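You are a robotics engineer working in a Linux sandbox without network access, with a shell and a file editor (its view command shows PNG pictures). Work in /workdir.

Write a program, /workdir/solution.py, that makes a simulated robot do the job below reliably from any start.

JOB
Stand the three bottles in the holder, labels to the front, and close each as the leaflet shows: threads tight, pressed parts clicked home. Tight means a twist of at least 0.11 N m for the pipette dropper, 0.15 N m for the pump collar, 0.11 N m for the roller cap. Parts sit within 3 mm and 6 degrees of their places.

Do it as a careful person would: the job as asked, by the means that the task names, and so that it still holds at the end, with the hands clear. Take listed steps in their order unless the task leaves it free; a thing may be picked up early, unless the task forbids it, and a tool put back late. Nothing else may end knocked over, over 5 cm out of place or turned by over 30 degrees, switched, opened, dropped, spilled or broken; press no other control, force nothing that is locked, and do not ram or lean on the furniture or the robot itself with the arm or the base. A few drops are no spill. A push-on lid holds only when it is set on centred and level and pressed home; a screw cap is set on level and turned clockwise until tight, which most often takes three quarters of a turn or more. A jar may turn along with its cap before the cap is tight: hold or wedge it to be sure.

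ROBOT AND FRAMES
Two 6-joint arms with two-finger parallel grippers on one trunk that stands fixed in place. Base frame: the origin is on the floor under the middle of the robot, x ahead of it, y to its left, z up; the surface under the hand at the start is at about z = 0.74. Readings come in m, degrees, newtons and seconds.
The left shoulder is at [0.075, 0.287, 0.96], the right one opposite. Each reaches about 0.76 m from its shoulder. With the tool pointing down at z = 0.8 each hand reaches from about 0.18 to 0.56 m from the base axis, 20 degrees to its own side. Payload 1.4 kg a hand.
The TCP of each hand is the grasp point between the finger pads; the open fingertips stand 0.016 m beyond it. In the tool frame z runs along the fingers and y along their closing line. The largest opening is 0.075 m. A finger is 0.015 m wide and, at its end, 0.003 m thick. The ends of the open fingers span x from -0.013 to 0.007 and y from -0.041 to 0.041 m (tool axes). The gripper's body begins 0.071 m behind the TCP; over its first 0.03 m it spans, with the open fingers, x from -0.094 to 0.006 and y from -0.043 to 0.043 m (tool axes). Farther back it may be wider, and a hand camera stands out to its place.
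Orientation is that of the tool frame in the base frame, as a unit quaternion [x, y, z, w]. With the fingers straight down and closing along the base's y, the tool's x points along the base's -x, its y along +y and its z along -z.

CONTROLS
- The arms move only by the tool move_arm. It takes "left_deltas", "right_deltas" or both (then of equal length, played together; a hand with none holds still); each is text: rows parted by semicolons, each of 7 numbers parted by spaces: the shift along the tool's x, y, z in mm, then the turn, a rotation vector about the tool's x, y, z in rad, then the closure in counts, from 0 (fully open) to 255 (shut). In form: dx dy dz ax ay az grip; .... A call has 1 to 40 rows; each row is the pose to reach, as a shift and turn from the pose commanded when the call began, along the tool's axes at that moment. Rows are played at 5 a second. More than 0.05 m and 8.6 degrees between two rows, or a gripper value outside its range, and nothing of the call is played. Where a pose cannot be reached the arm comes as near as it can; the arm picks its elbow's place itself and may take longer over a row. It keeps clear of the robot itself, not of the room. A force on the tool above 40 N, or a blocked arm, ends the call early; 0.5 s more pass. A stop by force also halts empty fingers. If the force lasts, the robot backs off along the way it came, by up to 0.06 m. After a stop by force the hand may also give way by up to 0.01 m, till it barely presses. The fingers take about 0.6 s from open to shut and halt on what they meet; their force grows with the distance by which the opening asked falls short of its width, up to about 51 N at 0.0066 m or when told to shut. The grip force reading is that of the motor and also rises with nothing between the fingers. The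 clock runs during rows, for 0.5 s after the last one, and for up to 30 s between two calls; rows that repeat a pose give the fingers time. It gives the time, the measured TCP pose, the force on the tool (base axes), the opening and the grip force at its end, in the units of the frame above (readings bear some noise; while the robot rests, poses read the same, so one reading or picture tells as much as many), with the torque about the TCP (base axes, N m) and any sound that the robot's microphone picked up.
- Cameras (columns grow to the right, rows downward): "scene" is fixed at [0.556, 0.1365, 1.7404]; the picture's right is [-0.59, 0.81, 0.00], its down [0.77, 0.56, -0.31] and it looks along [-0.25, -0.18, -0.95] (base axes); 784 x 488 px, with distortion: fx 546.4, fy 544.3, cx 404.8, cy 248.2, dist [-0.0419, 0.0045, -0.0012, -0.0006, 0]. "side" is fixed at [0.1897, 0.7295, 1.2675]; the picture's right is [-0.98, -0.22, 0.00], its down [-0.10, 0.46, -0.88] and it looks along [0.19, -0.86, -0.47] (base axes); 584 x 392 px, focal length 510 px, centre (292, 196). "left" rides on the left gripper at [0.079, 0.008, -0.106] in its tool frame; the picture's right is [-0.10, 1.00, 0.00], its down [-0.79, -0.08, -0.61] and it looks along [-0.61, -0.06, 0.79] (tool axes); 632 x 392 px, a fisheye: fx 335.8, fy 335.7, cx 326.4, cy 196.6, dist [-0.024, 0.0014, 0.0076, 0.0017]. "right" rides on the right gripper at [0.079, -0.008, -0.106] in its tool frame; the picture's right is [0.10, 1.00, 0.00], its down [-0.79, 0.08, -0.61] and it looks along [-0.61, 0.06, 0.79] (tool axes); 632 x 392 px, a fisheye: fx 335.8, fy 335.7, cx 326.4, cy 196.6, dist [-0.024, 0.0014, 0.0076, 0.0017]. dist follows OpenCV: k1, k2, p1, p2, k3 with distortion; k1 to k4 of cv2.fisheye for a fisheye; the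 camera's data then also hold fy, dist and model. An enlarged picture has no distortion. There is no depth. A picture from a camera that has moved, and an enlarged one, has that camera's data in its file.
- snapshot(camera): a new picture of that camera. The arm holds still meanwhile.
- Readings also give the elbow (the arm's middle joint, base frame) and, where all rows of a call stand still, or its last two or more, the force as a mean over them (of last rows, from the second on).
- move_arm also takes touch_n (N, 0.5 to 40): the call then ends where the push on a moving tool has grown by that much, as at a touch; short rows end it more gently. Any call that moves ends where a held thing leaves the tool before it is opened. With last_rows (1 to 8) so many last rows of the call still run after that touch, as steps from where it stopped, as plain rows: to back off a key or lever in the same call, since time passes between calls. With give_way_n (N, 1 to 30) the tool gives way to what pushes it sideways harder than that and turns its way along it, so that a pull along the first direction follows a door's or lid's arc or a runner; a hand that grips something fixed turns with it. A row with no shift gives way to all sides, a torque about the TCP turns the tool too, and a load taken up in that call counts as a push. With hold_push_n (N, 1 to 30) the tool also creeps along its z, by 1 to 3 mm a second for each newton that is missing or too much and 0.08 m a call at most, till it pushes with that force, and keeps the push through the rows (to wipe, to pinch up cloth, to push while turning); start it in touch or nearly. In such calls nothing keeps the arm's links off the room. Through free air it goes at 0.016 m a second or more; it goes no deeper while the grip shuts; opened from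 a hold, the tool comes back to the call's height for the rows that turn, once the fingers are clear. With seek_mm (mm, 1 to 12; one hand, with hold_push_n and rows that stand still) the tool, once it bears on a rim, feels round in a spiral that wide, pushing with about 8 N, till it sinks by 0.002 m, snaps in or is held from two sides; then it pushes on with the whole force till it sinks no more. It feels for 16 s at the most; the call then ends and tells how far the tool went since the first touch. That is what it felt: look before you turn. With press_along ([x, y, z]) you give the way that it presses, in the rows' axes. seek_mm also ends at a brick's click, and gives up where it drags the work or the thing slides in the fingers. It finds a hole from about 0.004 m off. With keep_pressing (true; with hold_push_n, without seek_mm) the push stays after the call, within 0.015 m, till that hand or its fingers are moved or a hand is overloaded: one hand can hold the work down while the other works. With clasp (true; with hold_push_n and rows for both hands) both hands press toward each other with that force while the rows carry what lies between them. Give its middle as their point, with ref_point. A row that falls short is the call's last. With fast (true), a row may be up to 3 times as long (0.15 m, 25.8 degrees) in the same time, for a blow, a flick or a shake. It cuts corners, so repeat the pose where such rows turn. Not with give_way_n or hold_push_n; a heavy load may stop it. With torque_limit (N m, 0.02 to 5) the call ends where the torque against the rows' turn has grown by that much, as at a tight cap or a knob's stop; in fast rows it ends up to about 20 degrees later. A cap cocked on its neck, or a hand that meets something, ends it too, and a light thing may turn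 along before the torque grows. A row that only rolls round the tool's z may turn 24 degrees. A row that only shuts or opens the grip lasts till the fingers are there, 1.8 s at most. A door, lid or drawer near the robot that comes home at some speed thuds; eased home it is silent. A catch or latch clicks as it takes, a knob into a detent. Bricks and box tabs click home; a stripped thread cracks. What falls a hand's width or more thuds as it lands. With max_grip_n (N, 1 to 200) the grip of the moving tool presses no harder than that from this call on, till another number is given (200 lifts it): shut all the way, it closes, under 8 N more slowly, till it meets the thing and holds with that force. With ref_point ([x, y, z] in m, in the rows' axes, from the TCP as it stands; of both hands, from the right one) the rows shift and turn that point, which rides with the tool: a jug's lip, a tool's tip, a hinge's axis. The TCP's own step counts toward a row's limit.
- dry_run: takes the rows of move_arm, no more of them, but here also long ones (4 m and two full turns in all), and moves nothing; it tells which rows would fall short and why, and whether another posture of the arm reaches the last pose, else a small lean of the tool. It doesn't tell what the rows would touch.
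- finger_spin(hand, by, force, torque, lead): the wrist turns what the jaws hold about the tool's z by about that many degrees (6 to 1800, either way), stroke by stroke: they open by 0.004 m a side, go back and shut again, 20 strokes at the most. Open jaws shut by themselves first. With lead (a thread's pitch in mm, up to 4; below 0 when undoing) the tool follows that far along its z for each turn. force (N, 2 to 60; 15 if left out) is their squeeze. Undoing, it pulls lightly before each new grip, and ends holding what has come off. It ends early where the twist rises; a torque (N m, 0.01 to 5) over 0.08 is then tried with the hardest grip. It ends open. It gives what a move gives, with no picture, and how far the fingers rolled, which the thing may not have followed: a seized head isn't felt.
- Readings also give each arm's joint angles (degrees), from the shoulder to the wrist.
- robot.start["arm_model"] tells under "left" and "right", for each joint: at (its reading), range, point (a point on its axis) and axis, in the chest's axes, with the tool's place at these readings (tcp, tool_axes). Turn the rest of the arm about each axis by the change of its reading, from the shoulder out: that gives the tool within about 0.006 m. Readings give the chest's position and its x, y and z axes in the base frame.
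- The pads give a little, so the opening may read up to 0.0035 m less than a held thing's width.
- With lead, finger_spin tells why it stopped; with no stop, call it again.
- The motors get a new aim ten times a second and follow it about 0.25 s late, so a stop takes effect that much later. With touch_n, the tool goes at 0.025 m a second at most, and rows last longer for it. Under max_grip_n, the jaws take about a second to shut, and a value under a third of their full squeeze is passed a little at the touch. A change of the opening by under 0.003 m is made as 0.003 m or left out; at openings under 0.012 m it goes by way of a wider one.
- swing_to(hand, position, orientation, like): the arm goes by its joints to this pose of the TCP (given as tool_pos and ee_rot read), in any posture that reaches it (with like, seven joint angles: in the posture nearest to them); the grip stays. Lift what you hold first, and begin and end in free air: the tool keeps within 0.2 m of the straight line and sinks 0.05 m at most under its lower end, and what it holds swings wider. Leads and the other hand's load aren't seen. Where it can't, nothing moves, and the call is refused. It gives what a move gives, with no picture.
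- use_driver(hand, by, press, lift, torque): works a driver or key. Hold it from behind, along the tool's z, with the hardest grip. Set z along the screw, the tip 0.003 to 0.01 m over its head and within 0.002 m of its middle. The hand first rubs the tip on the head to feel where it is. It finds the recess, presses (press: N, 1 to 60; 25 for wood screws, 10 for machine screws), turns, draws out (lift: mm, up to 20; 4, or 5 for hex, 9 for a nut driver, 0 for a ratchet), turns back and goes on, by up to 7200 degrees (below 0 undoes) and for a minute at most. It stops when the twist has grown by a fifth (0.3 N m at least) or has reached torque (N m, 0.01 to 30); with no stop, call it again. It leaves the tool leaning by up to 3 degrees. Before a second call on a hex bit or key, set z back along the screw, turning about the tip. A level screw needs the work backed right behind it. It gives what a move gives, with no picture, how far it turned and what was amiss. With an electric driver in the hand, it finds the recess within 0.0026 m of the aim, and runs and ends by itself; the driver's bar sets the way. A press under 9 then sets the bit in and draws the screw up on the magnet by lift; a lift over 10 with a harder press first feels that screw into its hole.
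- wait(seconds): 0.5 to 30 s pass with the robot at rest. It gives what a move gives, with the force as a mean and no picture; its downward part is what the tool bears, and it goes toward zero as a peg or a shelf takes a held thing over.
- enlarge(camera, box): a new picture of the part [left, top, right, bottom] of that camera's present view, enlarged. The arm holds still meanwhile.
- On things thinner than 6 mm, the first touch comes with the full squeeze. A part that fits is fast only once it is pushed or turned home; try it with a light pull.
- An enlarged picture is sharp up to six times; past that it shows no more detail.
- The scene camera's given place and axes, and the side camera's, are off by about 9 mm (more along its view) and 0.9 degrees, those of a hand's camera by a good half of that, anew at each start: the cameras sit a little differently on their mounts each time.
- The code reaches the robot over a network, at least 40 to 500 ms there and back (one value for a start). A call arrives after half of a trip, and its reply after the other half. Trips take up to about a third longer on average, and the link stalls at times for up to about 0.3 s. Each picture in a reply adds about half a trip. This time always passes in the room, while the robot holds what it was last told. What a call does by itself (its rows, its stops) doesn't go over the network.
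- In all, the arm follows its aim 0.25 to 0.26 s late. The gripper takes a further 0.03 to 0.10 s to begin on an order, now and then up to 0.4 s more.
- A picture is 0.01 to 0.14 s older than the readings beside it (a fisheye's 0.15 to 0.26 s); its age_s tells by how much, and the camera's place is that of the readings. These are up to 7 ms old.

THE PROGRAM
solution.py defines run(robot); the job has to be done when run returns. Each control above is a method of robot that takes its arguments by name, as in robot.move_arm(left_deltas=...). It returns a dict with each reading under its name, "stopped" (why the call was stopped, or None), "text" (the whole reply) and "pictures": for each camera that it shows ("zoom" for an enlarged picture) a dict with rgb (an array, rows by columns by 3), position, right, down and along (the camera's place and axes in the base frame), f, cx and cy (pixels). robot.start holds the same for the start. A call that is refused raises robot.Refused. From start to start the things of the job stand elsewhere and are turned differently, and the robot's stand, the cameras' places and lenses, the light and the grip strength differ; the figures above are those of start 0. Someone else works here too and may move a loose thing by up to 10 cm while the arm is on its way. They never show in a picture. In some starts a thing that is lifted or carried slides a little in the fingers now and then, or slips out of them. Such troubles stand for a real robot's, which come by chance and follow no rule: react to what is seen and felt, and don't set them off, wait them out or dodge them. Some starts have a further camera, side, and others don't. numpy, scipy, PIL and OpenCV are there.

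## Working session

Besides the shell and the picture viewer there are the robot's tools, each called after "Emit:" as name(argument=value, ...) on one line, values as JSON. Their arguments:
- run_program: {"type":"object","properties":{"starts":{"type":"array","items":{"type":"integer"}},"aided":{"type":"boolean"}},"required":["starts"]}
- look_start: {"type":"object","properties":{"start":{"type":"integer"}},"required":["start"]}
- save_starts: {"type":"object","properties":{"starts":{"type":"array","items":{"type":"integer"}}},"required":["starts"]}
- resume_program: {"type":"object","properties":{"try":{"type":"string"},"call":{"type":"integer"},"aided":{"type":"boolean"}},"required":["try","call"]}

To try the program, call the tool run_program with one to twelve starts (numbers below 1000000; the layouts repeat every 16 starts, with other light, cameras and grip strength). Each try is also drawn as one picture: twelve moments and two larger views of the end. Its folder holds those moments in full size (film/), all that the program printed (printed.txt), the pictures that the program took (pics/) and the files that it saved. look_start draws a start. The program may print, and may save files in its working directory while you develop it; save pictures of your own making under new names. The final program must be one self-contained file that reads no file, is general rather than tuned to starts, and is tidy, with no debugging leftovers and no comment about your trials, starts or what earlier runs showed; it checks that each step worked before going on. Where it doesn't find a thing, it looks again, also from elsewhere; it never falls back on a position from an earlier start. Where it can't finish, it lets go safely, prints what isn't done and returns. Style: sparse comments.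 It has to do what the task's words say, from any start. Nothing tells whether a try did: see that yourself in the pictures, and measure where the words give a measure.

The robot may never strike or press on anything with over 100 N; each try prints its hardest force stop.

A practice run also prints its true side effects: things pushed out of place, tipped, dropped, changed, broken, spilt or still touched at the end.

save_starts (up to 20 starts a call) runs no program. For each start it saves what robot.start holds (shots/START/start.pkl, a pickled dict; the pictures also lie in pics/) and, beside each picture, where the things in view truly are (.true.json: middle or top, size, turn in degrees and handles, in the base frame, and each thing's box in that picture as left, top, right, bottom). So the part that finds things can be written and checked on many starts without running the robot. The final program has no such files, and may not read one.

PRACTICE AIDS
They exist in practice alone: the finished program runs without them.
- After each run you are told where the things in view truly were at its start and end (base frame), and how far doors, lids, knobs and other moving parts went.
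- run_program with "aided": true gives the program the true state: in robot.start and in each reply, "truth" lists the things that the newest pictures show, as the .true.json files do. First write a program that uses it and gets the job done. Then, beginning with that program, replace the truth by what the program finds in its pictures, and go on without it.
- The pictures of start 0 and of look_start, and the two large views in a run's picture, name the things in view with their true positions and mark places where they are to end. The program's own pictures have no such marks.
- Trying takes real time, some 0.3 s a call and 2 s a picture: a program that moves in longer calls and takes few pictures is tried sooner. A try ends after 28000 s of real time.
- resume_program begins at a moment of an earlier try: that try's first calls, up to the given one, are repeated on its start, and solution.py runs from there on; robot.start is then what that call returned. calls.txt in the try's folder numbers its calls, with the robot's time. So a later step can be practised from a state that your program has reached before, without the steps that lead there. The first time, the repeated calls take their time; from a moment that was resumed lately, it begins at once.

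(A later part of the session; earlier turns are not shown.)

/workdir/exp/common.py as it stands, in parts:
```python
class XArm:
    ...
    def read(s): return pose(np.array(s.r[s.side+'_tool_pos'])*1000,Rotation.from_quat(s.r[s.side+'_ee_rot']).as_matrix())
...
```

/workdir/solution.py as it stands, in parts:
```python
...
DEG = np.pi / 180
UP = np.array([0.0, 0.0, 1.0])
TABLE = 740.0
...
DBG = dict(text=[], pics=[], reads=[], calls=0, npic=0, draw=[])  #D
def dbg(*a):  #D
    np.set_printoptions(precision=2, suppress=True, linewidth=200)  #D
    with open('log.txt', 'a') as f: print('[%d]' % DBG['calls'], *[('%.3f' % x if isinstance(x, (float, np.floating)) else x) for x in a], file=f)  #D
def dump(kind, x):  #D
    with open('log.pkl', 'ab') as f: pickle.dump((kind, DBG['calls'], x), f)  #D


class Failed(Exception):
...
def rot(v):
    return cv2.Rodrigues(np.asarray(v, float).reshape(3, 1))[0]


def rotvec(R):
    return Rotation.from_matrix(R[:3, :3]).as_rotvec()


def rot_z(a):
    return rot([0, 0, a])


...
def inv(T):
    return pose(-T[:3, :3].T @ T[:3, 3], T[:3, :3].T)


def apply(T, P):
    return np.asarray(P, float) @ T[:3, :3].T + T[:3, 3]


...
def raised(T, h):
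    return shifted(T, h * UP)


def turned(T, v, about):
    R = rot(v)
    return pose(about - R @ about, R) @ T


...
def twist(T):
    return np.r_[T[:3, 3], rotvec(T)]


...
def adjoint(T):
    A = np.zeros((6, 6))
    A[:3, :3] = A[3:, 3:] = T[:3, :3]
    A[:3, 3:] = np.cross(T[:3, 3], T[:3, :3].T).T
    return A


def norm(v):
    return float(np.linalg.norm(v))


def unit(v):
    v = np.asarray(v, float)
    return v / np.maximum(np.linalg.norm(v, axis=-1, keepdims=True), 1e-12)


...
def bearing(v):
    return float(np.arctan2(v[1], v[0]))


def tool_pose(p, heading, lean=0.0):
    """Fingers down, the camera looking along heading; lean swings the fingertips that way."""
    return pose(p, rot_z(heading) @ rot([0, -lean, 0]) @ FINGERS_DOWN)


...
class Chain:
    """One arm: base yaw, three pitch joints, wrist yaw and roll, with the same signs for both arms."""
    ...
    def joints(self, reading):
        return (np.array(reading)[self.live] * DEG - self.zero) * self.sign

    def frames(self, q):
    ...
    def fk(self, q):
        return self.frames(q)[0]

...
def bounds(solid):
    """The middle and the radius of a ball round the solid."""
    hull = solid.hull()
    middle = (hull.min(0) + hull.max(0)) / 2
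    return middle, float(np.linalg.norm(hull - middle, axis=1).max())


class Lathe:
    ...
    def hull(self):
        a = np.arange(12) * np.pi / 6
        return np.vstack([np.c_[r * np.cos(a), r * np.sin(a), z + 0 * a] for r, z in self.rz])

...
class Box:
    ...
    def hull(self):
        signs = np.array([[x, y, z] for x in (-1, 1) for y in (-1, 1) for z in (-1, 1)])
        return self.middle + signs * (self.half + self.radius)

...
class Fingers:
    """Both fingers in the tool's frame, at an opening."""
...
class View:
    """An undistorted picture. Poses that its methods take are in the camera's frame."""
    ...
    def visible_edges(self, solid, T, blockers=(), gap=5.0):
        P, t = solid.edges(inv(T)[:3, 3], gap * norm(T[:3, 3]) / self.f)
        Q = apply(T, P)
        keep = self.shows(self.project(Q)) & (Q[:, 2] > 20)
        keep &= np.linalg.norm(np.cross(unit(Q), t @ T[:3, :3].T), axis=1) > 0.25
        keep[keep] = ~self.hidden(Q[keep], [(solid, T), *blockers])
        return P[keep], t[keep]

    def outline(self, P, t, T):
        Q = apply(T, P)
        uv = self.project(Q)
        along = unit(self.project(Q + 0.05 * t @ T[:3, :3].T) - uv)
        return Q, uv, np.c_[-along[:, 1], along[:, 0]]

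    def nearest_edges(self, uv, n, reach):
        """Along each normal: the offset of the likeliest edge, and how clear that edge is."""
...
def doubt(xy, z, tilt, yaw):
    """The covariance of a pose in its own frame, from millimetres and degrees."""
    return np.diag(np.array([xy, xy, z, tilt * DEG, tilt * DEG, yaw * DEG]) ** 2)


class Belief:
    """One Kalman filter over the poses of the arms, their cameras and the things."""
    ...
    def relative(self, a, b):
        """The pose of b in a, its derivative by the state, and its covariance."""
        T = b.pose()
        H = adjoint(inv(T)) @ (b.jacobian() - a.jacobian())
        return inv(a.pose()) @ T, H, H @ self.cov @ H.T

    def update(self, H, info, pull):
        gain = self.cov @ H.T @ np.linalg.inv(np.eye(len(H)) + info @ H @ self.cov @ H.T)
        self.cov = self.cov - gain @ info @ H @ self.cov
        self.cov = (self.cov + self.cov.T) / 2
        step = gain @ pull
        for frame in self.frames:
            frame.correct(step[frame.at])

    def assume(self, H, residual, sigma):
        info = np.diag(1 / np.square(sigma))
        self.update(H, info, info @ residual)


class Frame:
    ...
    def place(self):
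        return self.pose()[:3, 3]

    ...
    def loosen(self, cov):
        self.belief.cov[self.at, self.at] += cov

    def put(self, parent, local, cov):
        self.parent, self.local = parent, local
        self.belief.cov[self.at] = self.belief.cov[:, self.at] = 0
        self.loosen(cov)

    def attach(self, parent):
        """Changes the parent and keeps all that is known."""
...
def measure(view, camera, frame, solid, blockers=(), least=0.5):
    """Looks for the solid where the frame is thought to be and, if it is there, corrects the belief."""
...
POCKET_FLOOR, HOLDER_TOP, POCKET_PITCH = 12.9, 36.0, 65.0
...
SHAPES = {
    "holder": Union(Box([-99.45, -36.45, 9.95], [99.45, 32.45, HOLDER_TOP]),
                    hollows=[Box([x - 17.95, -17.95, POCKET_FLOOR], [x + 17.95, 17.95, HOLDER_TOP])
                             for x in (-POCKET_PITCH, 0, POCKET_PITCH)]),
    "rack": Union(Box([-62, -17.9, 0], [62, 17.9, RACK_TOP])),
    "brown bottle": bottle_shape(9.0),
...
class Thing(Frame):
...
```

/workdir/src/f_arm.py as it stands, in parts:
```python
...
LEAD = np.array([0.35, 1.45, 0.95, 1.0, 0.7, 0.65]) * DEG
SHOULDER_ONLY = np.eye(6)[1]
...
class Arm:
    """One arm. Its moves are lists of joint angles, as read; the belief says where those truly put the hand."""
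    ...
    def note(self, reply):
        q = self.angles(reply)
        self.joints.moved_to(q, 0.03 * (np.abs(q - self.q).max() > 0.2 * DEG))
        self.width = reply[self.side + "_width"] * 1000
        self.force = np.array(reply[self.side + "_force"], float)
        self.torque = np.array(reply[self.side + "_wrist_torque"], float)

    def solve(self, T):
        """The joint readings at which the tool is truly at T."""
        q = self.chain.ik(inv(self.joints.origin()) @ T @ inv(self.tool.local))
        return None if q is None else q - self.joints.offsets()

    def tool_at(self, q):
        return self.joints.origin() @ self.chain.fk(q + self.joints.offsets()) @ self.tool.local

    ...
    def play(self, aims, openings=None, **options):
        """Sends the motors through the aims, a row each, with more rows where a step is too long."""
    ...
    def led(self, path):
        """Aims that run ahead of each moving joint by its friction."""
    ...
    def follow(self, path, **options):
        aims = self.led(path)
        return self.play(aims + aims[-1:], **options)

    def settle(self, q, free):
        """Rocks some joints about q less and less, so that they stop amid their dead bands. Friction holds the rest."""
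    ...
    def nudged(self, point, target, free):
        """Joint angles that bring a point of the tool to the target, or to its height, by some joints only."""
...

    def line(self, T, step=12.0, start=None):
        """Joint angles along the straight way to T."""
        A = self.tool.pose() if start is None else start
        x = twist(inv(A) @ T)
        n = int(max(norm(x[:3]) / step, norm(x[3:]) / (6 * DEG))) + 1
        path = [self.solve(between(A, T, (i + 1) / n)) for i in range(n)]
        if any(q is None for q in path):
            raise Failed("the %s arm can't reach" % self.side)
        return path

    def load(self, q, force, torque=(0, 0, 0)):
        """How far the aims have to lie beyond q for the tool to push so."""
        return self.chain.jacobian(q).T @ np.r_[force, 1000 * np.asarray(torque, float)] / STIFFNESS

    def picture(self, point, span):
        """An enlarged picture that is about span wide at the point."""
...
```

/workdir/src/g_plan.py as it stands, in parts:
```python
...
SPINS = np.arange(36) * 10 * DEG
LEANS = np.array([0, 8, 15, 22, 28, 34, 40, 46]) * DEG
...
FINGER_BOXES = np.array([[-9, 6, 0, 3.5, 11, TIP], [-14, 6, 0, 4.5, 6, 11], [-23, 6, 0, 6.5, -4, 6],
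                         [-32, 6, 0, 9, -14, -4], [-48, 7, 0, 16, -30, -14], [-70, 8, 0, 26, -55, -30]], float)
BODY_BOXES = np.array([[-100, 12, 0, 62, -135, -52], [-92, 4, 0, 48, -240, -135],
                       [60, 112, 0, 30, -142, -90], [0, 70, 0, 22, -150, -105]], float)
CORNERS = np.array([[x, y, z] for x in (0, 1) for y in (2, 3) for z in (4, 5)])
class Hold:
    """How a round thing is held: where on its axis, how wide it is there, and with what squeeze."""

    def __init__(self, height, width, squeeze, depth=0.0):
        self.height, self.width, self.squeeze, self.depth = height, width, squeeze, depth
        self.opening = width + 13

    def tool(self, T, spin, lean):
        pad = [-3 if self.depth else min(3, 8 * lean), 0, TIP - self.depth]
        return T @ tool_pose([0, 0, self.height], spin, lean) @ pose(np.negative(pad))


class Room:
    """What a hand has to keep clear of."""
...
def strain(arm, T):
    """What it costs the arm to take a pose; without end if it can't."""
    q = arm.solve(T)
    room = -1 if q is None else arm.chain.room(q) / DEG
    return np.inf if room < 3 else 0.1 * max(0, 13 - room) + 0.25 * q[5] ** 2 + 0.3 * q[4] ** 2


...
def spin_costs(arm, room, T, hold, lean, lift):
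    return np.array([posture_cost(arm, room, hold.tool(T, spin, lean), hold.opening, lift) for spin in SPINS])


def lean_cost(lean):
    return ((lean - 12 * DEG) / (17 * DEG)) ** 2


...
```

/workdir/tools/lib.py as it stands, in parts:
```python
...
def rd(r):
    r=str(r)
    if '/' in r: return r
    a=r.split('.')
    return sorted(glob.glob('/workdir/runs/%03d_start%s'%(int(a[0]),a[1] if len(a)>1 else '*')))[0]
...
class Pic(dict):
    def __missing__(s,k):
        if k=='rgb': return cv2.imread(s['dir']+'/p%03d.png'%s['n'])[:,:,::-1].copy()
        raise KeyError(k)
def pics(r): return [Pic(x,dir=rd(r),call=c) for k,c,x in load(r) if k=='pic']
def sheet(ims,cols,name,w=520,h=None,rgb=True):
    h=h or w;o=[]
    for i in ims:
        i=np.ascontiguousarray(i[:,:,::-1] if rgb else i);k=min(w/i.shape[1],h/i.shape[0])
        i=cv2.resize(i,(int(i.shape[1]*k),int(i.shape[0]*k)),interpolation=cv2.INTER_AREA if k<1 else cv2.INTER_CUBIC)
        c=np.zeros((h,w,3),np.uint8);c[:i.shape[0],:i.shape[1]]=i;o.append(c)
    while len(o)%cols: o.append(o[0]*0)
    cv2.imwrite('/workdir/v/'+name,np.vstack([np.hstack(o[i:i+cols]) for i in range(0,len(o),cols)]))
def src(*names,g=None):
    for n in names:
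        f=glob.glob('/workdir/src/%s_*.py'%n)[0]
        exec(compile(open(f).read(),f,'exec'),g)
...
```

```bash
cd /workdir; cat > src/h_cell.py <<'E'
# ---------------------------------------------------------------- the cell

class Cell:
    """The robot and what is known of the things before it."""

    def __init__(self, robot):
        self.robot = robot
        self.belief = Belief()
        self.arms = [Arm(self, side, robot.start) for side in ("left", "right")]
        self.things = {name: Thing(self.belief, name) for name in SHAPES}
        self.clicked = False

    def call(self, name, **arguments):
        reply = getattr(self.robot, name)(**arguments)
        if reply.get("clock") is not None:
            for arm in self.arms:
                arm.note(reply)
        self.clicked |= "click" in reply["text"]
        return reply

    def room(self, *without):
        return Room(self.things.values(), without)

    def blockers(self, arm, but=None):
        back = inv(arm.camera.pose())
        things = [(t.solid, back @ t.pose()) for t in self.things.values() if t.known and t is not but]
        return things + [(Fingers(arm.width, 0.6), inv(arm.camera.local))]

    def see(self, view, arm, thing, least=0.45):
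        return measure(view, arm.camera, thing, thing.solid, self.blockers(arm, thing), least)

    def look(self, arm, point, span, *things):
        view = arm.picture(point, span)
        return [self.see(view, arm, thing) for thing in things]

    def lowest(self, arm, q):
        T = arm.tool_at(q)
        corners = np.vstack([FINGER_BOXES, BODY_BOXES])[:, CORNERS].reshape(-1, 3)
        points = [corners, corners * [1, -1, 1]] + ([apply(arm.held.local, arm.held.solid.hull())] if arm.held else [])
        return apply(T, np.vstack(points))[:, 2].min()

    def lifted(self, arm, q, level, straight):
        """The posture raised until all of the hand is above the level: straight up where the arm reaches."""
        rise = level - self.lowest(arm, q)
        higher = arm.solve(raised(arm.tool_at(q), rise)) if straight and rise > 0 else None
        if higher is not None and arm.chain.room(higher) > 0:
            return higher
        for _ in range(60):
            if self.lowest(arm, q) >= level:
                break
            q = q - DEG * SHOULDER_ONLY
        return q

    def travel(self, arm, goal, opening=None):
        """Goes up, across above all things, and down to the goal."""
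        tops = [apply(t.pose(), t.solid.hull())[:, 2].max() for t in self.things.values() if t.known and t is not arm.held]
        level = max(tops + [TABLE + 87]) + 14
        start, end = self.lifted(arm, arm.q, level, True), self.lifted(arm, goal, level, True)
        across = [self.lifted(arm, q, level - 2, False) for q in arm.steps(start, end, 34)]
        up, down = arm.steps(arm.q, start, 24), arm.steps(end, goal, 20)
        aims = arm.led(up + across + down + [goal])
        arm.play(aims, [arm.opening] * len(up) + [opening or arm.opening] * (len(aims) - len(up)))

    def park(self, arm):
        q = np.array([np.sign(arm.chain.base[1]) * 32, 0, 8, -98, 0, 0]) * DEG
        if np.abs(arm.q - q).max() > 4 * DEG:
            self.travel(arm, q)

    def make_way(self, arm):
        self.park(self.arms[arm is self.arms[0]])
E
cat > src/j_hands.py <<'E'
# ---------------------------------------------------------------- handling

class Seat:
    """Where a part goes on its base. Heights count from the seated part: the one at which it is clear of the base,
    the one at which it first meets it, and that of the lip that meets."""

    def __init__(self, base, place, clear, entry, lip=0.0):
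        self.base, self.local, self.clear, self.entry, self.lip = base, place, clear, entry, lip

    def pose(self):
        return self.base.pose() @ self.local

    def offset(self, part):
        """Where the part's lip is, seen from where it is to be."""
        return apply(inv(self.pose()) @ part.pose(), [0, 0, self.lip]) - [0, 0, self.lip]


def close_in(cell, arm, part, hold, spin, lean, others=()):
    """Brings the open fingers round the part."""
    def goal():
        return hold.tool(part.pose(), spin, lean)

    def middle():
        return apply(part.pose(), [0, 0, hold.height])

    for _ in range(4):
        pad = apply(inv(goal()), middle())
        miss = apply(inv(arm.tool.pose()), middle()) - pad
        drop = (apply(arm.tool.pose(), pad) - middle())[2]
        dbg(' close in', miss, drop)  #D
        if norm(miss) > 8:
            arm.follow(arm.line(goal(), 10))
        elif abs(drop) < hold.play and np.abs(miss[:2]).max() < 1.6:
            return
        arm.settle(arm.nudged(pad, middle(), [1, 3, 4]), [1, 3, 4])
        cell.look(arm, middle(), hold.span, part, *others)


def grip(arm, squeeze):
    arm.play([arm.q - arm.sag] * 3, [0] * 3, max_grip_n=squeeze)


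def let_go(arm, opening):
    arm.play([arm.q - arm.sag] * 3, [arm.opening, opening, opening])


def pick(cell, arm, part, hold, spin, lean, lift):
    cell.make_way(arm)
    over = arm.solve(hold.tool(part.pose(), spin, lean))
    top = apply(part.pose(), part.solid.hull())[:, 2].max()
    cell.travel(arm, cell.lifted(arm, over, top + 16, True), hold.opening)
    if not cell.look(arm, apply(part.pose(), [0, 0, hold.height]), 1.5 * hold.span, part)[0]:
        raise Failed("the %s isn't where it was" % part.name)
    close_in(cell, arm, part, hold, spin, lean)
    grip(arm, hold.squeeze)
    dbg(' gripped', arm.width)  #D
    if abs(arm.width + 1 - hold.width) > 4:
        raise Failed("the fingers missed the %s" % part.name)
    part.attach(arm.tool)
    arm.held = part
    about = adjoint(pose([0, 0, hold.height + 3]))
    part.loosen(about @ doubt(1.0, 0.5, 1.5, 1.5) @ about.T)
    _, H, _ = cell.belief.relative(arm.tool, part)
    across = (part.local[:3, :3] @ adjoint(pose([0, 0, -hold.height - 3]))[:3] @ H)[1:2]
    cell.belief.assume(across, -apply(part.local, [0, 0, hold.height + 3])[1:2], [0.3])
    arm.follow(arm.line(raised(arm.tool.pose(), lift), 10))
    if not cell.look(arm, apply(part.pose(), bounds(part.solid)[0]), hold.span, part)[0]:
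        raise Failed("the %s isn't in the hand" % part.name)


def tool_over(arm, seat, turn, rise):
    return seat.pose() @ pose([0, 0, rise], rot_z(turn)) @ inv(arm.held.local)


def line_up(cell, arm, seat, turn, span):
    """Holds the part over its seat so that the shoulder alone can swing it in."""
    part = arm.held
    meeting = arm.solve(tool_over(arm, seat, turn, seat.entry))
    hover = meeting - SHOULDER_ONLY * 9 / norm((part.place() - arm.chain.base)[:2])
    arm.follow(arm.line(arm.tool_at(hover), 8))
    for attempt in range(5):
        target = apply(seat.pose(), [0, 0, seat.entry + seat.lip])
        cell.look(arm, target, span, part, seat.base)
        lip, target = apply(part.local, [0, 0, seat.lip]), apply(seat.pose(), [0, 0, seat.entry + seat.lip])
        miss = apply(arm.tool_at(arm.nudged(lip, target, [1])), lip) - target
        dbg(' line up', miss, 'gap', seat.offset(part)[2] - seat.entry, 'tilt', rotvec(inv(seat.pose() @ pose(R=rot_z(turn))) @ part.pose()) / DEG)  #D
        if norm(miss) < 0.3 + 0.08 * attempt:
            break
        q = arm.nudged(lip, target, [1, 3, 4])
        q[1] = arm.q[1]
        arm.settle(q, [3, 4])


def swing_in(arm, seat, depth):
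    """Lowers the part by the shoulder while friction holds the other joints."""
    part, held = arm.held, arm.q - arm.sag
    lip = apply(part.local, [0, 0, seat.lip])
    fall = arm.nudged(lip, apply(seat.pose(), [0, 0, seat.entry + seat.lip - depth]), [1])[1] - arm.q[1]
    arm.play([held + SHOULDER_ONLY * x for x in np.linspace(0.8 * LEAD[1], LEAD[1] + 0.2 * DEG + fall, 6)])
    dbg(' swung in', seat.offset(part), 'entry', seat.entry, arm.force)  #D


def bear_down(arm, sink, force, rows=4):
    """Goes straight down by some way and then pushes."""
    path = arm.line(raised(arm.tool.pose(), -max(sink, 0.1)), 5)
    goal = path[-1]
    aims = arm.led(path) if sink > 4 else []
    aims += [goal - arm.sag + arm.load(goal, [0, 0, -f]) for f in np.linspace(4, force, rows)]
    arm.play(aims)
    return goal


def press(cell, arm, sink, most):
    """Pushes harder and harder until there is a click."""
    cell.clicked = False
    goal = bear_down(arm, sink, 8)
    for force in np.arange(12, most + 1, 4):
        if cell.clicked:
            break
        arm.play([goal - arm.sag + arm.load(goal, [0, 0, -force])] * 2)
        dbg(' press', force, arm.force, arm.tool.place() - arm.tool_at(goal)[:3, 3], cell.clicked)  #D
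    arm.play([(arm.aim + goal) / 2, goal - arm.sag])
    return cell.clicked


def leave(cell, arm, seat, turn, hold):
    part = arm.held
    let_go(arm, hold.opening)
    arm.held = None
    part.put(seat.base, seat.local @ pose(R=rot_z(turn)), doubt(0.7, 2.5, 1.5, 1.5))
    top = apply(part.pose(), part.solid.hull())[:, 2].max()
    arm.follow(arm.steps(arm.q, cell.lifted(arm, arm.q, top + 8, True), 10))
    cell.look(arm, apply(part.pose(), [0, 0, hold.height]), 1.3 * hold.span, seat.base, part)
    dbg(' left', part.name, seat.offset(part), rotvec(inv(seat.local) @ part.local) / DEG)  #D


def bring(cell, arm, seat, turn, hold):
    part = arm.held
    cell.travel(arm, arm.solve(tool_over(arm, seat, turn, seat.clear + 18)))
    holder = cell.things["holder"]
    bases = [holder] + [seat.base] * isinstance(seat.base, Thing) * (seat.base is not holder)
    cell.look(arm, apply(seat.pose(), [0, 0, seat.entry]), 170, *bases)
    line_up(cell, arm, seat, turn, 1.3 * hold.span)


def best_carry(cell, part, hold, seat, lift, fixed_turn=False):
    """The cheapest arm, lean and spins for taking a standing part to its seat."""
    room, best = cell.room(part), (np.inf,)
    for arm in cell.arms:
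        for lean in LEANS:
            here = spin_costs(arm, room, part.pose(), hold, lean, lift)
            there = spin_costs(arm, room, seat.pose(), hold, lean, seat.clear + 20)
            i, j = ((here + there).argmin(),) * 2 if fixed_turn else (here.argmin(), there.argmin())
            cost = here[i] + there[j] + lean_cost(lean)
            if cost < best[0]:
                best = cost, arm, lean, SPINS[i], SPINS[j] - SPINS[i]
    if len(best) == 1:
        raise Failed("no arm reaches the %s and its place" % part.name)
    dbg('PLAN', part.name, best[0], best[1].side, 'lean', best[2] / DEG, 'spin', best[3] / DEG, 'turn', best[4] / DEG)  #D
    return best


def stroke_range(cell, part, hold):
    """The arm, lean and run of spins, falling, that turn a closure farthest at little strain."""
    room, best = cell.room(part), (np.inf,)
    for arm in cell.arms:
        for lean in LEANS:
            costs = spin_costs(arm, room, part.pose(), hold, lean, 30)
            for n in range(5, 17):
                runs = np.array([np.roll(costs, k) for k in range(n)])
                cost = runs.max(0) + lean_cost(lean) + 30 / n
                if cost.min() < best[0]:
                    best = cost.min(), arm, lean, SPINS[cost.argmin()], (n - 1) * SPINS[1]
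    if len(best) == 1:
        raise Failed("no arm can turn the %s" % part.name)
    dbg('STROKES', part.name, best[0], best[1].side, np.array(best[2:]) / DEG)  #D
    return best[1:]


def screw(cell, part, hold, strokes):
    arm, lean, spin, sweep = stroke_range(cell, part, hold)
    cell.make_way(arm)
    top = apply(part.pose(), part.solid.hull())[:, 2].max()
    cell.travel(arm, cell.lifted(arm, arm.solve(hold.tool(part.pose(), spin, lean)), top + 10, True), hold.opening)
    cell.look(arm, apply(part.pose(), [0, 0, hold.height]), 1.5 * hold.span, part.parent, part)
    for stroke in range(strokes):
        close_in(cell, arm, part, hold, spin, lean, [part.parent])
        grip(arm, hold.squeeze)
        start, axis = arm.tool.pose(), part.place()
        path = [arm.solve(turned(start, -a * UP, axis)) for a in np.linspace(0, sweep, int(sweep / (7 * DEG)) + 2)[1:]]
        for piece in np.array_split(np.array(path), 4):
            arm.play([a + arm.load(q, [0, 0, -3]) for a, q in zip(arm.led(piece), piece)])
            dbg(' turn', stroke, rotvec(arm.tool.pose() @ inv(start))[2] / DEG, 'lag', (piece[-1] - arm.q) / DEG, arm.force, arm.torque, arm.width, TRUTH(part.name), TRUTH('holder'))  #D
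        let_go(arm, hold.opening)
        part.loosen(doubt(0.3, 1.0, 0.7, 0))
        if stroke < strokes - 1:
            arm.follow([arm.solve(hold.tool(part.pose(), spin - a, lean)) for a in np.linspace(sweep, 0, int(sweep / (18 * DEG)) + 2)[1:]], fast=True)
        cell.look(arm, apply(part.pose(), [0, 0, hold.height]), hold.span, part.parent, part)
        dbg(' height', part.local[:3, 3])  #D
    arm.follow(arm.steps(arm.q, cell.lifted(arm, arm.q, top + 8, True), 10))
E
python3 - <<'E'
p='/workdir/src/f_arm.py';s=open(p).read()
s=s.replace('''    def line(self''','''    def steps(self, a, b, step):
        """Joint angles evenly between two postures."""
        x = twist(inv(self.chain.fk(a)) @ self.chain.fk(b))
        n = int(max(norm(x[:3]) / step, norm(x[3:]) / (7.5 * DEG)) + 0.9)
        return [a + (b - a) * (i + 1) / n for i in range(n)]

    def line(self''')
open(p,'w').write(s)
p='/workdir/src/g_plan.py';s=open(p).read()
s=s.replace('''    def __init__(self, height, width, squeeze, depth=0.0):
        self.height, self.width, self.squeeze, self.depth = height, width, squeeze, depth
''','''    def __init__(self, height, width, squeeze, play, span, depth=0.0):
        self.height, self.width, self.squeeze, self.depth = height, width, squeeze, depth
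        self.play, self.span = play, span
''')
open(p,'w').write(s)
E
cat > src/k_job.py <<'E'
# ---------------------------------------------------------------- the job

BOTTLES = {"brown bottle": -POCKET_PITCH, "green bottle": 0.0, "blue bottle": POCKET_PITCH}
HOLDS = {
    "brown bottle": Hold(66, 18, 35, 1.2, 120),
    "green bottle": Hold(66, 20, 35, 1.2, 120),
    "blue bottle": Hold(66, 16, 35, 1.2, 120),
    "wiper": Hold(9.2, 17, 35, 0.6, 50),
    "dropper": Hold(60, 25, 12, 2.0, 75),
    "pump": Hold(5, 13, 25, 1.0, 75),
    "collar": Hold(4.5, 26, 20, 1.2, 60),
    "button": Hold(5, 14, 35, 1.2, 50),
    "cover": Hold(33, 33, 10, 2.5, 85),
    "ball": Hold(10, 15, 35, 0.8, 50),
    "cap": Hold(17, 24, 12, 2.5, 70),
}
# The bottle, the height of the seated part on it, and the seat's clear, entry and lip heights.
SEATS = {
    "wiper": ("brown bottle", 65.9, 8.3, 8.3, 0),
    "dropper": ("brown bottle", 11.3, 68, 68, 0),
    "pump": ("green bottle", 74.2, 58, 58, -58),
    "collar": ("green bottle", 64.8, 30.5, 12, 6),
    "button": ("green bottle", 88, 7.3, 7.3, 0),
    "cover": ("green bottle", 62.4, 40, 16.7, 0),
    "ball": ("blue bottle", 65.9, 8.3, 8.3, 0),
    "cap": ("blue bottle", 63, 25, 20, 0),
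}


def seat_of(cell, name):
    if name in BOTTLES:
        depth = HOLDER_TOP - POCKET_FLOOR
        return Seat(cell.things["holder"], pose([BOTTLES[name], 0, POCKET_FLOOR]), depth, depth)
    bottle, height, *rest = SEATS[name]
    return Seat(cell.things[bottle], pose([0, 0, height]), *rest)


def put_on(cell, name, force):
    part, hold, seat = cell.things[name], HOLDS[name], seat_of(cell, name)
    lift = 66 if name == "pump" else 15
    _, arm, lean, spin, turn = best_carry(cell, part, hold, seat, lift, name in BOTTLES)
    pick(cell, arm, part, hold, spin, lean, lift)
    MARK('held ' + name)  #D
    bring(cell, arm, seat, turn, hold)
    swing_in(arm, seat, 4)
    cell.look(arm, apply(seat.pose(), [0, 0, seat.entry + seat.lip]), 1.3 * hold.span, part, seat.base)
    dbg(' seen', seat.offset(part), TRUTH(name))  #D
    if force:
        press(cell, arm, seat.offset(part)[2], force)
    else:
        bear_down(arm, seat.offset(part)[2], 4, 2)
    dbg(' down', seat.offset(part), arm.force, TRUTH(name), TRUTH(seat.base.name))  #D
    leave(cell, arm, seat, turn, hold)
    dbg(' true', TRUTH(name), TRUTH(seat.base.name))  #D


def survey(cell):
    holder = cell.things["holder"]
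    for arm in cell.arms:
        cell.park(arm)
        view = arm.picture(apply(arm.tool.pose(), [0, 0, -15]), 200)
        measure(view, arm.camera, arm.tool, Fingers(arm.width))
    for arm in cell.arms:
        cell.make_way(arm)
        way = holder.place() - arm.chain.base
        for turn, lean in ((-0.6, 0), (0.3, 15)):
            p = arm.chain.base * [1, 1, 0] + unit(way[:2] @ np.eye(2, 3)) * min(norm(way[:2]) - 40, 420) + 930 * UP
            cell.travel(arm, arm.solve(tool_pose(p, bearing(way) + turn * np.sign(way[1]), lean * DEG)))
            cell.look(arm, holder.place(), 280, holder)
E
cat > exp/dev.py <<'E'
import base64, zlib, traceback
NAMES={'capping holder':'holder','dropper show bottle':'brown bottle','spray show bottle':'green bottle','roller show bottle':'blue bottle','spray pump':'pump','neck wiper':'wiper','pipette dropper':'dropper','pump collar':'collar','spray button':'button','spray cover':'cover','roller ball':'ball','roller cap':'cap','closure tray':'rack'}
DBG['truth']={}
def TRUTH(n):
    t=DBG['truth'].get(n)
    return '' if t is None else '<%s %s y%d t%d>'%(n[:6],np.round(np.r_[t['centre'][:2],t['foot_top_z']]*1000).astype(int),t['yaw'],t['tilt'])
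def truepose(t):
    n=NAMES[t['name']];c=np.array(t['centre'])*1000;R=rot_z(t['yaw']*DEG)
    if n=='holder': return pose([*c[:2],740],R)@pose([0,2,0])
    if n=='rack': return pose([*c[:2],744],R)@pose([0,72,0])
    if n=='dropper' and t['tilt']>30: return pose(c,rot_z((t['yaw']-90)*DEG)@rot([0,t['tilt']*DEG,0]))@pose([0,0,-49.5])
    return pose([*c[:2],808 if n=='pump' else 744],R)
def from_truth(cell):
    for n,t in DBG['truth'].items():
        th=cell.things[n];th.known=True;th.put(cell.belief.room,truepose(t),doubt(1.5,.1,.1,.7) if n!='dropper' else doubt(2,2,3,0))
SKIP=('belief','cell','robot','solid','skin','at','things','arms','frames')
def _enc(cell,v):
    if isinstance(v,Frame): return('@f',cell.belief.frames.index(v))
    if isinstance(v,Arm): return('@a',cell.arms.index(v))
    return v
def _dec(cell,v):
    if isinstance(v,tuple) and len(v)==2 and isinstance(v[0],str) and v[0][0]=='@': return (cell.belief.frames if v[0]=='@f' else cell.arms)[v[1]]
    return v
def state(cell):
    def d(o):
        o=dict(vars(o))
        if 'chain' in o: o['chain']=vars(o['chain'])
        if 'lens' in o: o['lens']={k:v for k,v in o['lens'].items() if k!='rgb'}
        return {k:_enc(cell,v) for k,v in o.items() if k not in SKIP}
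    return dict(objs=[d(o) for o in[cell]+cell.arms+cell.belief.frames],cov=cell.belief.cov)
def restore(cell,S):
    for o,d in zip([cell]+cell.arms+cell.belief.frames,S['objs']):
        for k,v in d.items():
            if k=='chain': c=Chain.__new__(Chain);vars(c).update(v);v=c
            if k=='lens': v=dict(v,rgb=np.zeros((392,632,3),np.uint8))
            setattr(o,k,_dec(cell,v))
    n=len(S['cov']);cell.belief.cov[:n,:n]=S['cov']
def MARK(tag):
    dbg('=====',tag,'t=%.0f'%DBG.get('clock',0),'real %.0f'%(time.time()-DBG['t0']));dump('mark',(tag,zlib.compress(pickle.dumps(state(DBG['cell'])))))
_call=Cell.call
def _logged(self,name,**k):
    DBG['calls']+=1;r=_call(self,name,**k);DBG['cell']=self
    if r.get('clock') is not None: DBG['clock']=r['clock']
    for t in r.get('truth') or[]:
        if t['name'] in NAMES: DBG['truth'][NAMES[t['name']]]=t
    extra=[l for l in r['text'].split('\n') if l and not l.startswith(('clock','left_','right_','chest','left joints','right joints','truth'))]
    if name not in('enlarge','snapshot') and(extra or r['stopped']): dbg('  TEXT',str(extra)[:400])
    return r
Cell.call=_logged
def _flush():
    if DBG.get('pic') is not None:
        P=DBG['pic'];P['fits']=[(_name(s),T,g,[(_name(b),B) for b,B in bl]) for s,T,g,bl in DBG['draw']];dump('pic',P)
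    DBG['pic']=None;DBG['draw']=[]
def _name(s):
    return('F',s.width/1.02,s.margin) if isinstance(s,Fingers) else([n for n in SHAPES if SHAPES[n] is s]+['?'])[0]
_view=View.__init__
def _saved(self,p):
    _view(self,p);_flush();DBG['npic']+=1;cv2.imwrite('p%03d.jpg'%DBG['npic'],np.asarray(p['rgb'])[:,:,::-1],[1,97,cv2.IMWRITE_JPEG_SAMPLING_FACTOR,cv2.IMWRITE_JPEG_SAMPLING_FACTOR_444])
    DBG['pic']=dict({k:v for k,v in p.items() if k!='rgb'},n=DBG['npic'],at=DBG['calls'],truth=dict(DBG['truth']),state=zlib.compress(pickle.dumps(state(DBG['cell']))) if DBG.get('keep') else None);dbg(' pic',DBG['npic'],'f %d'%p['f'])
View.__init__=_saved
def begin(robot):
    DBG['t0']=time.time()
    for t in robot.start.get('truth') or[]:
        if t['name'] in NAMES: DBG['truth'][NAMES[t['name']]]=t
    if RESUME:
        calls,start,S=pickle.loads(base64.b64decode(RESUME));now=robot.start
        class R:
            def __getattr__(s,k): return start if k=='start' else getattr(robot,k)
        cell=Cell(R());cell.robot=robot;restore(cell,pickle.loads(zlib.decompress(S)));DBG['calls']=0;DBG['base']=calls;dump('start',start)
    else:
        cell=Cell(robot);dump('start',{k:({c:dict(p,rgb=p['rgb'][:1,:1]) for c,p in v.items()} if k=='pictures' else v) for k,v in robot.start.items()})
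    DBG['cell']=cell
    return cell
def steps(cell,*todo):
    for tag,f in todo:
        MARK(tag)
        try: f()
        except Exception as e:
            dbg('FAILED',traceback.format_exc()[-700:]);print('FAILED',tag,repr(e));break
    MARK('end');_flush()
E
cat > tools/mk.py <<'E'
import sys,glob,base64
sys.path.insert(0,'/workdir')
from tools.lib import *
# mk.py main.py [run tag]  -> dev solution.py (optionally resumed from a mark)
main=sys.argv[1];res=''
if len(sys.argv)>2:
    L=load(sys.argv[2]);st=[x for k,c,x in L if k=='start'][0];c,x=[(c,x) for k,c,x in L if k=='mark' and x[0]==sys.argv[3]][-1]
    res=base64.b64encode(pickle.dumps((c,st,x[1]))).decode();n=len(open(rd(sys.argv[2])+'/calls.txt').read().strip().split('\n'));last=max(c for k,c,x in L)
    print('resume',rd(sys.argv[2]),'own call',c,'of',last,'; calls.txt lines',n)
txt='\n\n'.join(open(f).read() for f in sorted(glob.glob('/workdir/src/*.py'))+['/workdir/exp/dev.py',main])+'\nRESUME=%r\n'%res
compile(txt,'solution.py','exec');open('/workdir/solution.py','w').write(txt)
E
cat >> tools/lib.py <<'E'
def show(G,r,ns,name='a.jpg',cols=4,w=480,plain=False,crop=None):
    P={p['n']:p for p in pics(r)};ims=[];S=lambda n:G['Fingers'](*n[1:]) if isinstance(n,tuple) else G['SHAPES'][n]
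    for n in ns:
        p=P[n];v=G['View'](dict(p,rgb=p['rgb']));im=np.clip(v.rgb,0,255).astype(np.uint8)
        if not plain:
            for s,T,g,bl in p['fits']:
                if s=='?': continue
                Q,t=v.visible_edges(S(s),T,[(S(b),B) for b,B in bl],7)
                if len(Q)==0: continue
                _,uv,nn=v.outline(Q,t,T);off,cl=v.nearest_edges(uv,nn,2.0)
                for u,o,c in zip(uv,off,cl): cv2.circle(im,(int(round(u[0])),int(round(u[1]))),1,((0,255,0) if g else(255,255,0)) if c>.5 and abs(o)<.8 else (255,0,0),-1)
        im=np.ascontiguousarray(im[::-1,::-1] if im.shape[0]==im.shape[1] else im);cv2.putText(im,str(n),(5,28),0,1,(255,0,255),2);ims.append(im)
    sheet(ims,cols,name,w)
E
sed -i "s|if k=='rgb': return cv2.imread(s\['dir'\]+'/p%03d.png'%s\['n'\])|if k=='rgb': return cv2.imread(glob.glob(s['dir']+'/p%03d.*'%s['n'])[0])|" tools/lib.py
cat > tools/show.py <<'E'
import sys; sys.path.insert(0,'/workdir')
from tools.lib import *
src('a','b','c','d','e',g=globals())
a=sys.argv[2:];plain='plain' in a;ns=[]
for x in a:
    if x[0].isdigit(): r=[int(y) for y in x.split('-')];ns+=list(range(r[0],r[-1]+1))
c=min(len(ns),4 if len(ns)<=12 else 6)
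show(globals(),sys.argv[1],ns,cols=c,w=min(632,1600//c if len(ns)<=12 else 1920//c),plain=plain)
E
cat > exp/m1.py <<'E'
def run(robot):
    c=begin(robot);from_truth(c)
    steps(c,('survey',lambda:survey(c)),*[(n,lambda n=n:put_on(c,n,0)) for n in('green bottle','brown bottle','blue bottle')],('wiper',lambda:put_on(c,'wiper',32)))
E
python3 tools/mk.py exp/m1.py; head -5 runs/009_start13/calls.txt | cut -c1-150
```

```text
1 1.6 s swing_to
2 2.7 s swing_to
3 3.8 s move_arm
4 3.9 s enlarge
5 4.5 s enlarge
```

Emit:
run_program(starts=[13], aided=true)

```text
start 13: the program ran to its end; ended at 76 s after 36 calls; force stops 0; side effects: none; picture: runs/010_start13/film.png
truly, at the start (base frame, m): capping holder middle [0.417, -0.061, 0.758], turned -34.0 degrees; dropper show bottle middle [0.506, 0.154, 0.781], turned -90.0 degrees; spray show bottle middle [0.437, 0.238, 0.781], turned -90.0 degrees; roller show bottle middle [0.512, 0.238, 0.781], turned -90.0 degrees; spray pump middle [0.494, -0.302, 0.789], turned -86.0 degrees; neck wiper middle [0.421, -0.221, 0.75], turned -86.0 degrees; pipette dropper middle [0.345, -0.335, 0.756], turned -32.0 degrees; pump collar middle [0.428, -0.321, 0.751], turned -86.0 degrees; spray button middle [0.352, -0.276, 0.751], turned -86.0 degrees; spray cover middle [0.37, 0.239, 0.767], turned -90.0 degrees; roller ball middle [0.424, -0.271, 0.755], turned -86.0 degrees; roller cap middle [0.391, 0.154, 0.759], turned -90.0 degrees; show bottle tray middle [0.441, 0.196, 0.745], turned -90.0 degrees; closure tray middle [0.419, -0.272, 0.774], turned -86.0 degrees; show bottle leaflet middle [0.728, 0.009, 0.873], turned -85.0 degrees
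truly, at the end (base frame, m): capping holder middle [0.417, -0.061, 0.758], turned -34.0 degrees; dropper show bottle middle [0.506, 0.154, 0.781], turned -90.0 degrees; spray show bottle middle [0.407, -0.05, 0.794], turned -34.0 degrees; roller show bottle middle [0.512, 0.238, 0.781], turned -90.0 degrees; spray pump middle [0.494, -0.302, 0.789], turned -86.0 degrees; neck wiper middle [0.421, -0.221, 0.75], turned -86.0 degrees; pipette dropper middle [0.345, -0.335, 0.756], turned -32.0 degrees; pump collar middle [0.428, -0.321, 0.751], turned -86.0 degrees; spray button middle [0.352, -0.276, 0.751], turned -86.0 degrees; spray cover middle [0.37, 0.239, 0.767], turned -90.0 degrees; roller ball middle [0.424, -0.271, 0.755], turned -86.0 degrees; roller cap middle [0.391, 0.154, 0.759], turned -90.0 degrees; closure tray middle [0.419, -0.272, 0.774], turned -86.0 degrees; show bottle tray middle [0.441, 0.196, 0.745], turned -90.0 degrees; show bottle leaflet middle [0.728, 0.009, 0.873], turned -85.0 degrees
FAILED green bottle UnboundLocalError("cannot access local variable 'reply' where it is not associated with a value")
```

```bash
cd /workdir; cat runs/010_start13/log.txt | cut -c1-220; python3 tools/show.py 10 7-14
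```

```text
[0] ===== survey t=0 real 0
[3]  pic 1 f 338
[3]   fit fingers ok sup 0.94 n 123 surprise 1.2 [-1.65  2.52  0.97  0.11 -0.42 -0.61]
[6]  pic 2 f 335
[6]   fit fingers ok sup 0.88 n 116 surprise 1.4 [-5.29  2.46  5.79 -0.22  0.27 -0.26]
[8]  pic 3 f 710
[8]   fit holder ok sup 0.82 n 767 surprise 1.0 [-2.29  4.61 -1.05 -0.11  0.89  0.99]
[10]  pic 4 f 648
[10]   fit holder ok sup 0.78 n 738 surprise 3.1 [ 4.9  -2.93  0.71  0.37 -0.78 -0.87]
[13]  pic 5 f 650
[13]   fit holder ok sup 0.83 n 746 surprise 1.2 [-4.53 10.48  0.9   1.73  0.13  0.18]
[15]  pic 6 f 607
[15]   fit holder ok sup 0.89 n 720 surprise 2.6 [ 3.59  5.8   2.19  0.51 -0.77  0.55]
[15] ===== green bottle t=32 real 59
[15] PLAN green bottle 0.365 left lean 15.000 spin 30.000 turn 0.000
[18]  pic 7 f 510
[18]   fit green bottle ok sup 0.71 n 254 surprise 2.6 [ 2.38 -4.6  -0.96 -1.26 -0.14 -0.95]
[18]  close in [ 7.35 -3.29 23.99] 25.136
[20]   settle [1, 3, 4] [-0.03  0.15 -0.07 -0.02  0.3  -0.02]
[21]  pic 8 f 740
[21]   fit green bottle ok sup 0.63 n 398 surprise 2.0 [-0.49 -0.33  0.98  0.08  0.22 -0.21]
[21]  close in [ 0.41 -0.64 -1.4 ] -1.242
[22]   settle [1, 3, 4] [ 0.06 -0.12  0.01 -0.07  0.1  -0.09]
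[23]  pic 9 f 742
[23]   fit green bottle ok sup 0.62 n 403 surprise 0.7 [-0.1   0.15  0.23  0.04  0.05 -0.03]
[23]  close in [ 1.03 -1.02  0.76] 1.009
[24]  gripped 19.200
[26]  pic 10 f 820
[26]   fit green bottle ok sup 0.67 n 396 surprise 1.2 [-0.67 -1.41  0.3  -0.96 -0.06 -0.24]
[26] ===== held green bottle t=58 real 104
[28]  pic 11 f 688
[28]   fit holder ok sup 0.88 n 591 surprise 2.0 [ 2.02  0.77  1.51 -0.02 -0.45  0.7 ]
[30]  pic 12 f 700
[30]   fit green bottle ok sup 0.60 n 341 surprise 2.5 [-0.1  -0.23 -0.   -0.1   0.16  0.28]
[30]   fit holder ok sup 0.88 n 627 surprise 2.5 [ 3.01  0.09  1.42 -0.1  -0.55  0.22]
[30]  line up [-3.07 -0.89  0.  ] gap 3.343 tilt [-0.53 -0.15  0.  ]
[31]   settle [3, 4] [-0.05  0.09 -0.03  0.3  -0.15 -0.08]
[32]  pic 13 f 699
[32]   fit green bottle ok sup 0.72 n 341 surprise 3.3 [-0.09 -0.21 -0.   -0.1   0.12  0.43]
[32]   fit holder ok sup 0.88 n 640 surprise 3.7 [-2.29 -0.99 -0.47 -0.07  0.35 -0.14]
[32]  line up [ 0.16 -0.33  0.  ] gap 3.581 tilt [-0.01 -0.53  0.46]
[33]  swung in [ 0.21 -0.37 23.82] entry 23.100 [-7.   8.2  2. ]
[34]  pic 14 f 689
[34]   fit green bottle ok sup 0.73 n 331 surprise 2.1 [-0.01 -0.08  0.03 -0.02  0.07  0.27]
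[34]   fit holder ok sup 0.88 n 650 surprise 1.8 [-0.6  -0.23 -0.65  0.04  0.11 -0.04]
[34]  seen [ 1.26 -0.33 24.66] <green  [421 -59 776 850] y-33 t1>
[35]  down [ 0.4  -0.53 23.21] [-0.4  0.  10.6] <green  [421 -59 775 850] y-33 t2> <holder [417 -61 740 776] y-34 t0>
[36] FAILED 
                                                        ~~~~~~^^^^^^^
  File "solution.py", line 1290, in put_on
    leave(cell, arm, seat, turn, hold)
    ~~~~~^^^^^^^^^^^^^^^^^^^^^^^^^^^^^
  File "solution.py", line 1167, in leave
    arm.follow(arm.steps(arm.q, cell.lifted(arm, arm.q, top + 8, True), 10))
    ~~~~~~~~~~^^^^^^^^^^^^^^^^^^^^^^^^^^^^^^^^^^^^^^^^^^^^^^^^^^^^^^^^^^^^^^
  File "solution.py", line 823, in follow
    return self.play(aims + aims[-1:], **options)
           ~~~~~~~~~^^^^^^^^^^^^^^^^^^^^^^^^^^^^^
  File "solution.py", line 809, in play
    return reply
           ^^^^^
UnboundLocalError: cannot access local variable 'reply' where it is not associated with a value

[36] ===== end t=76 real 147
```

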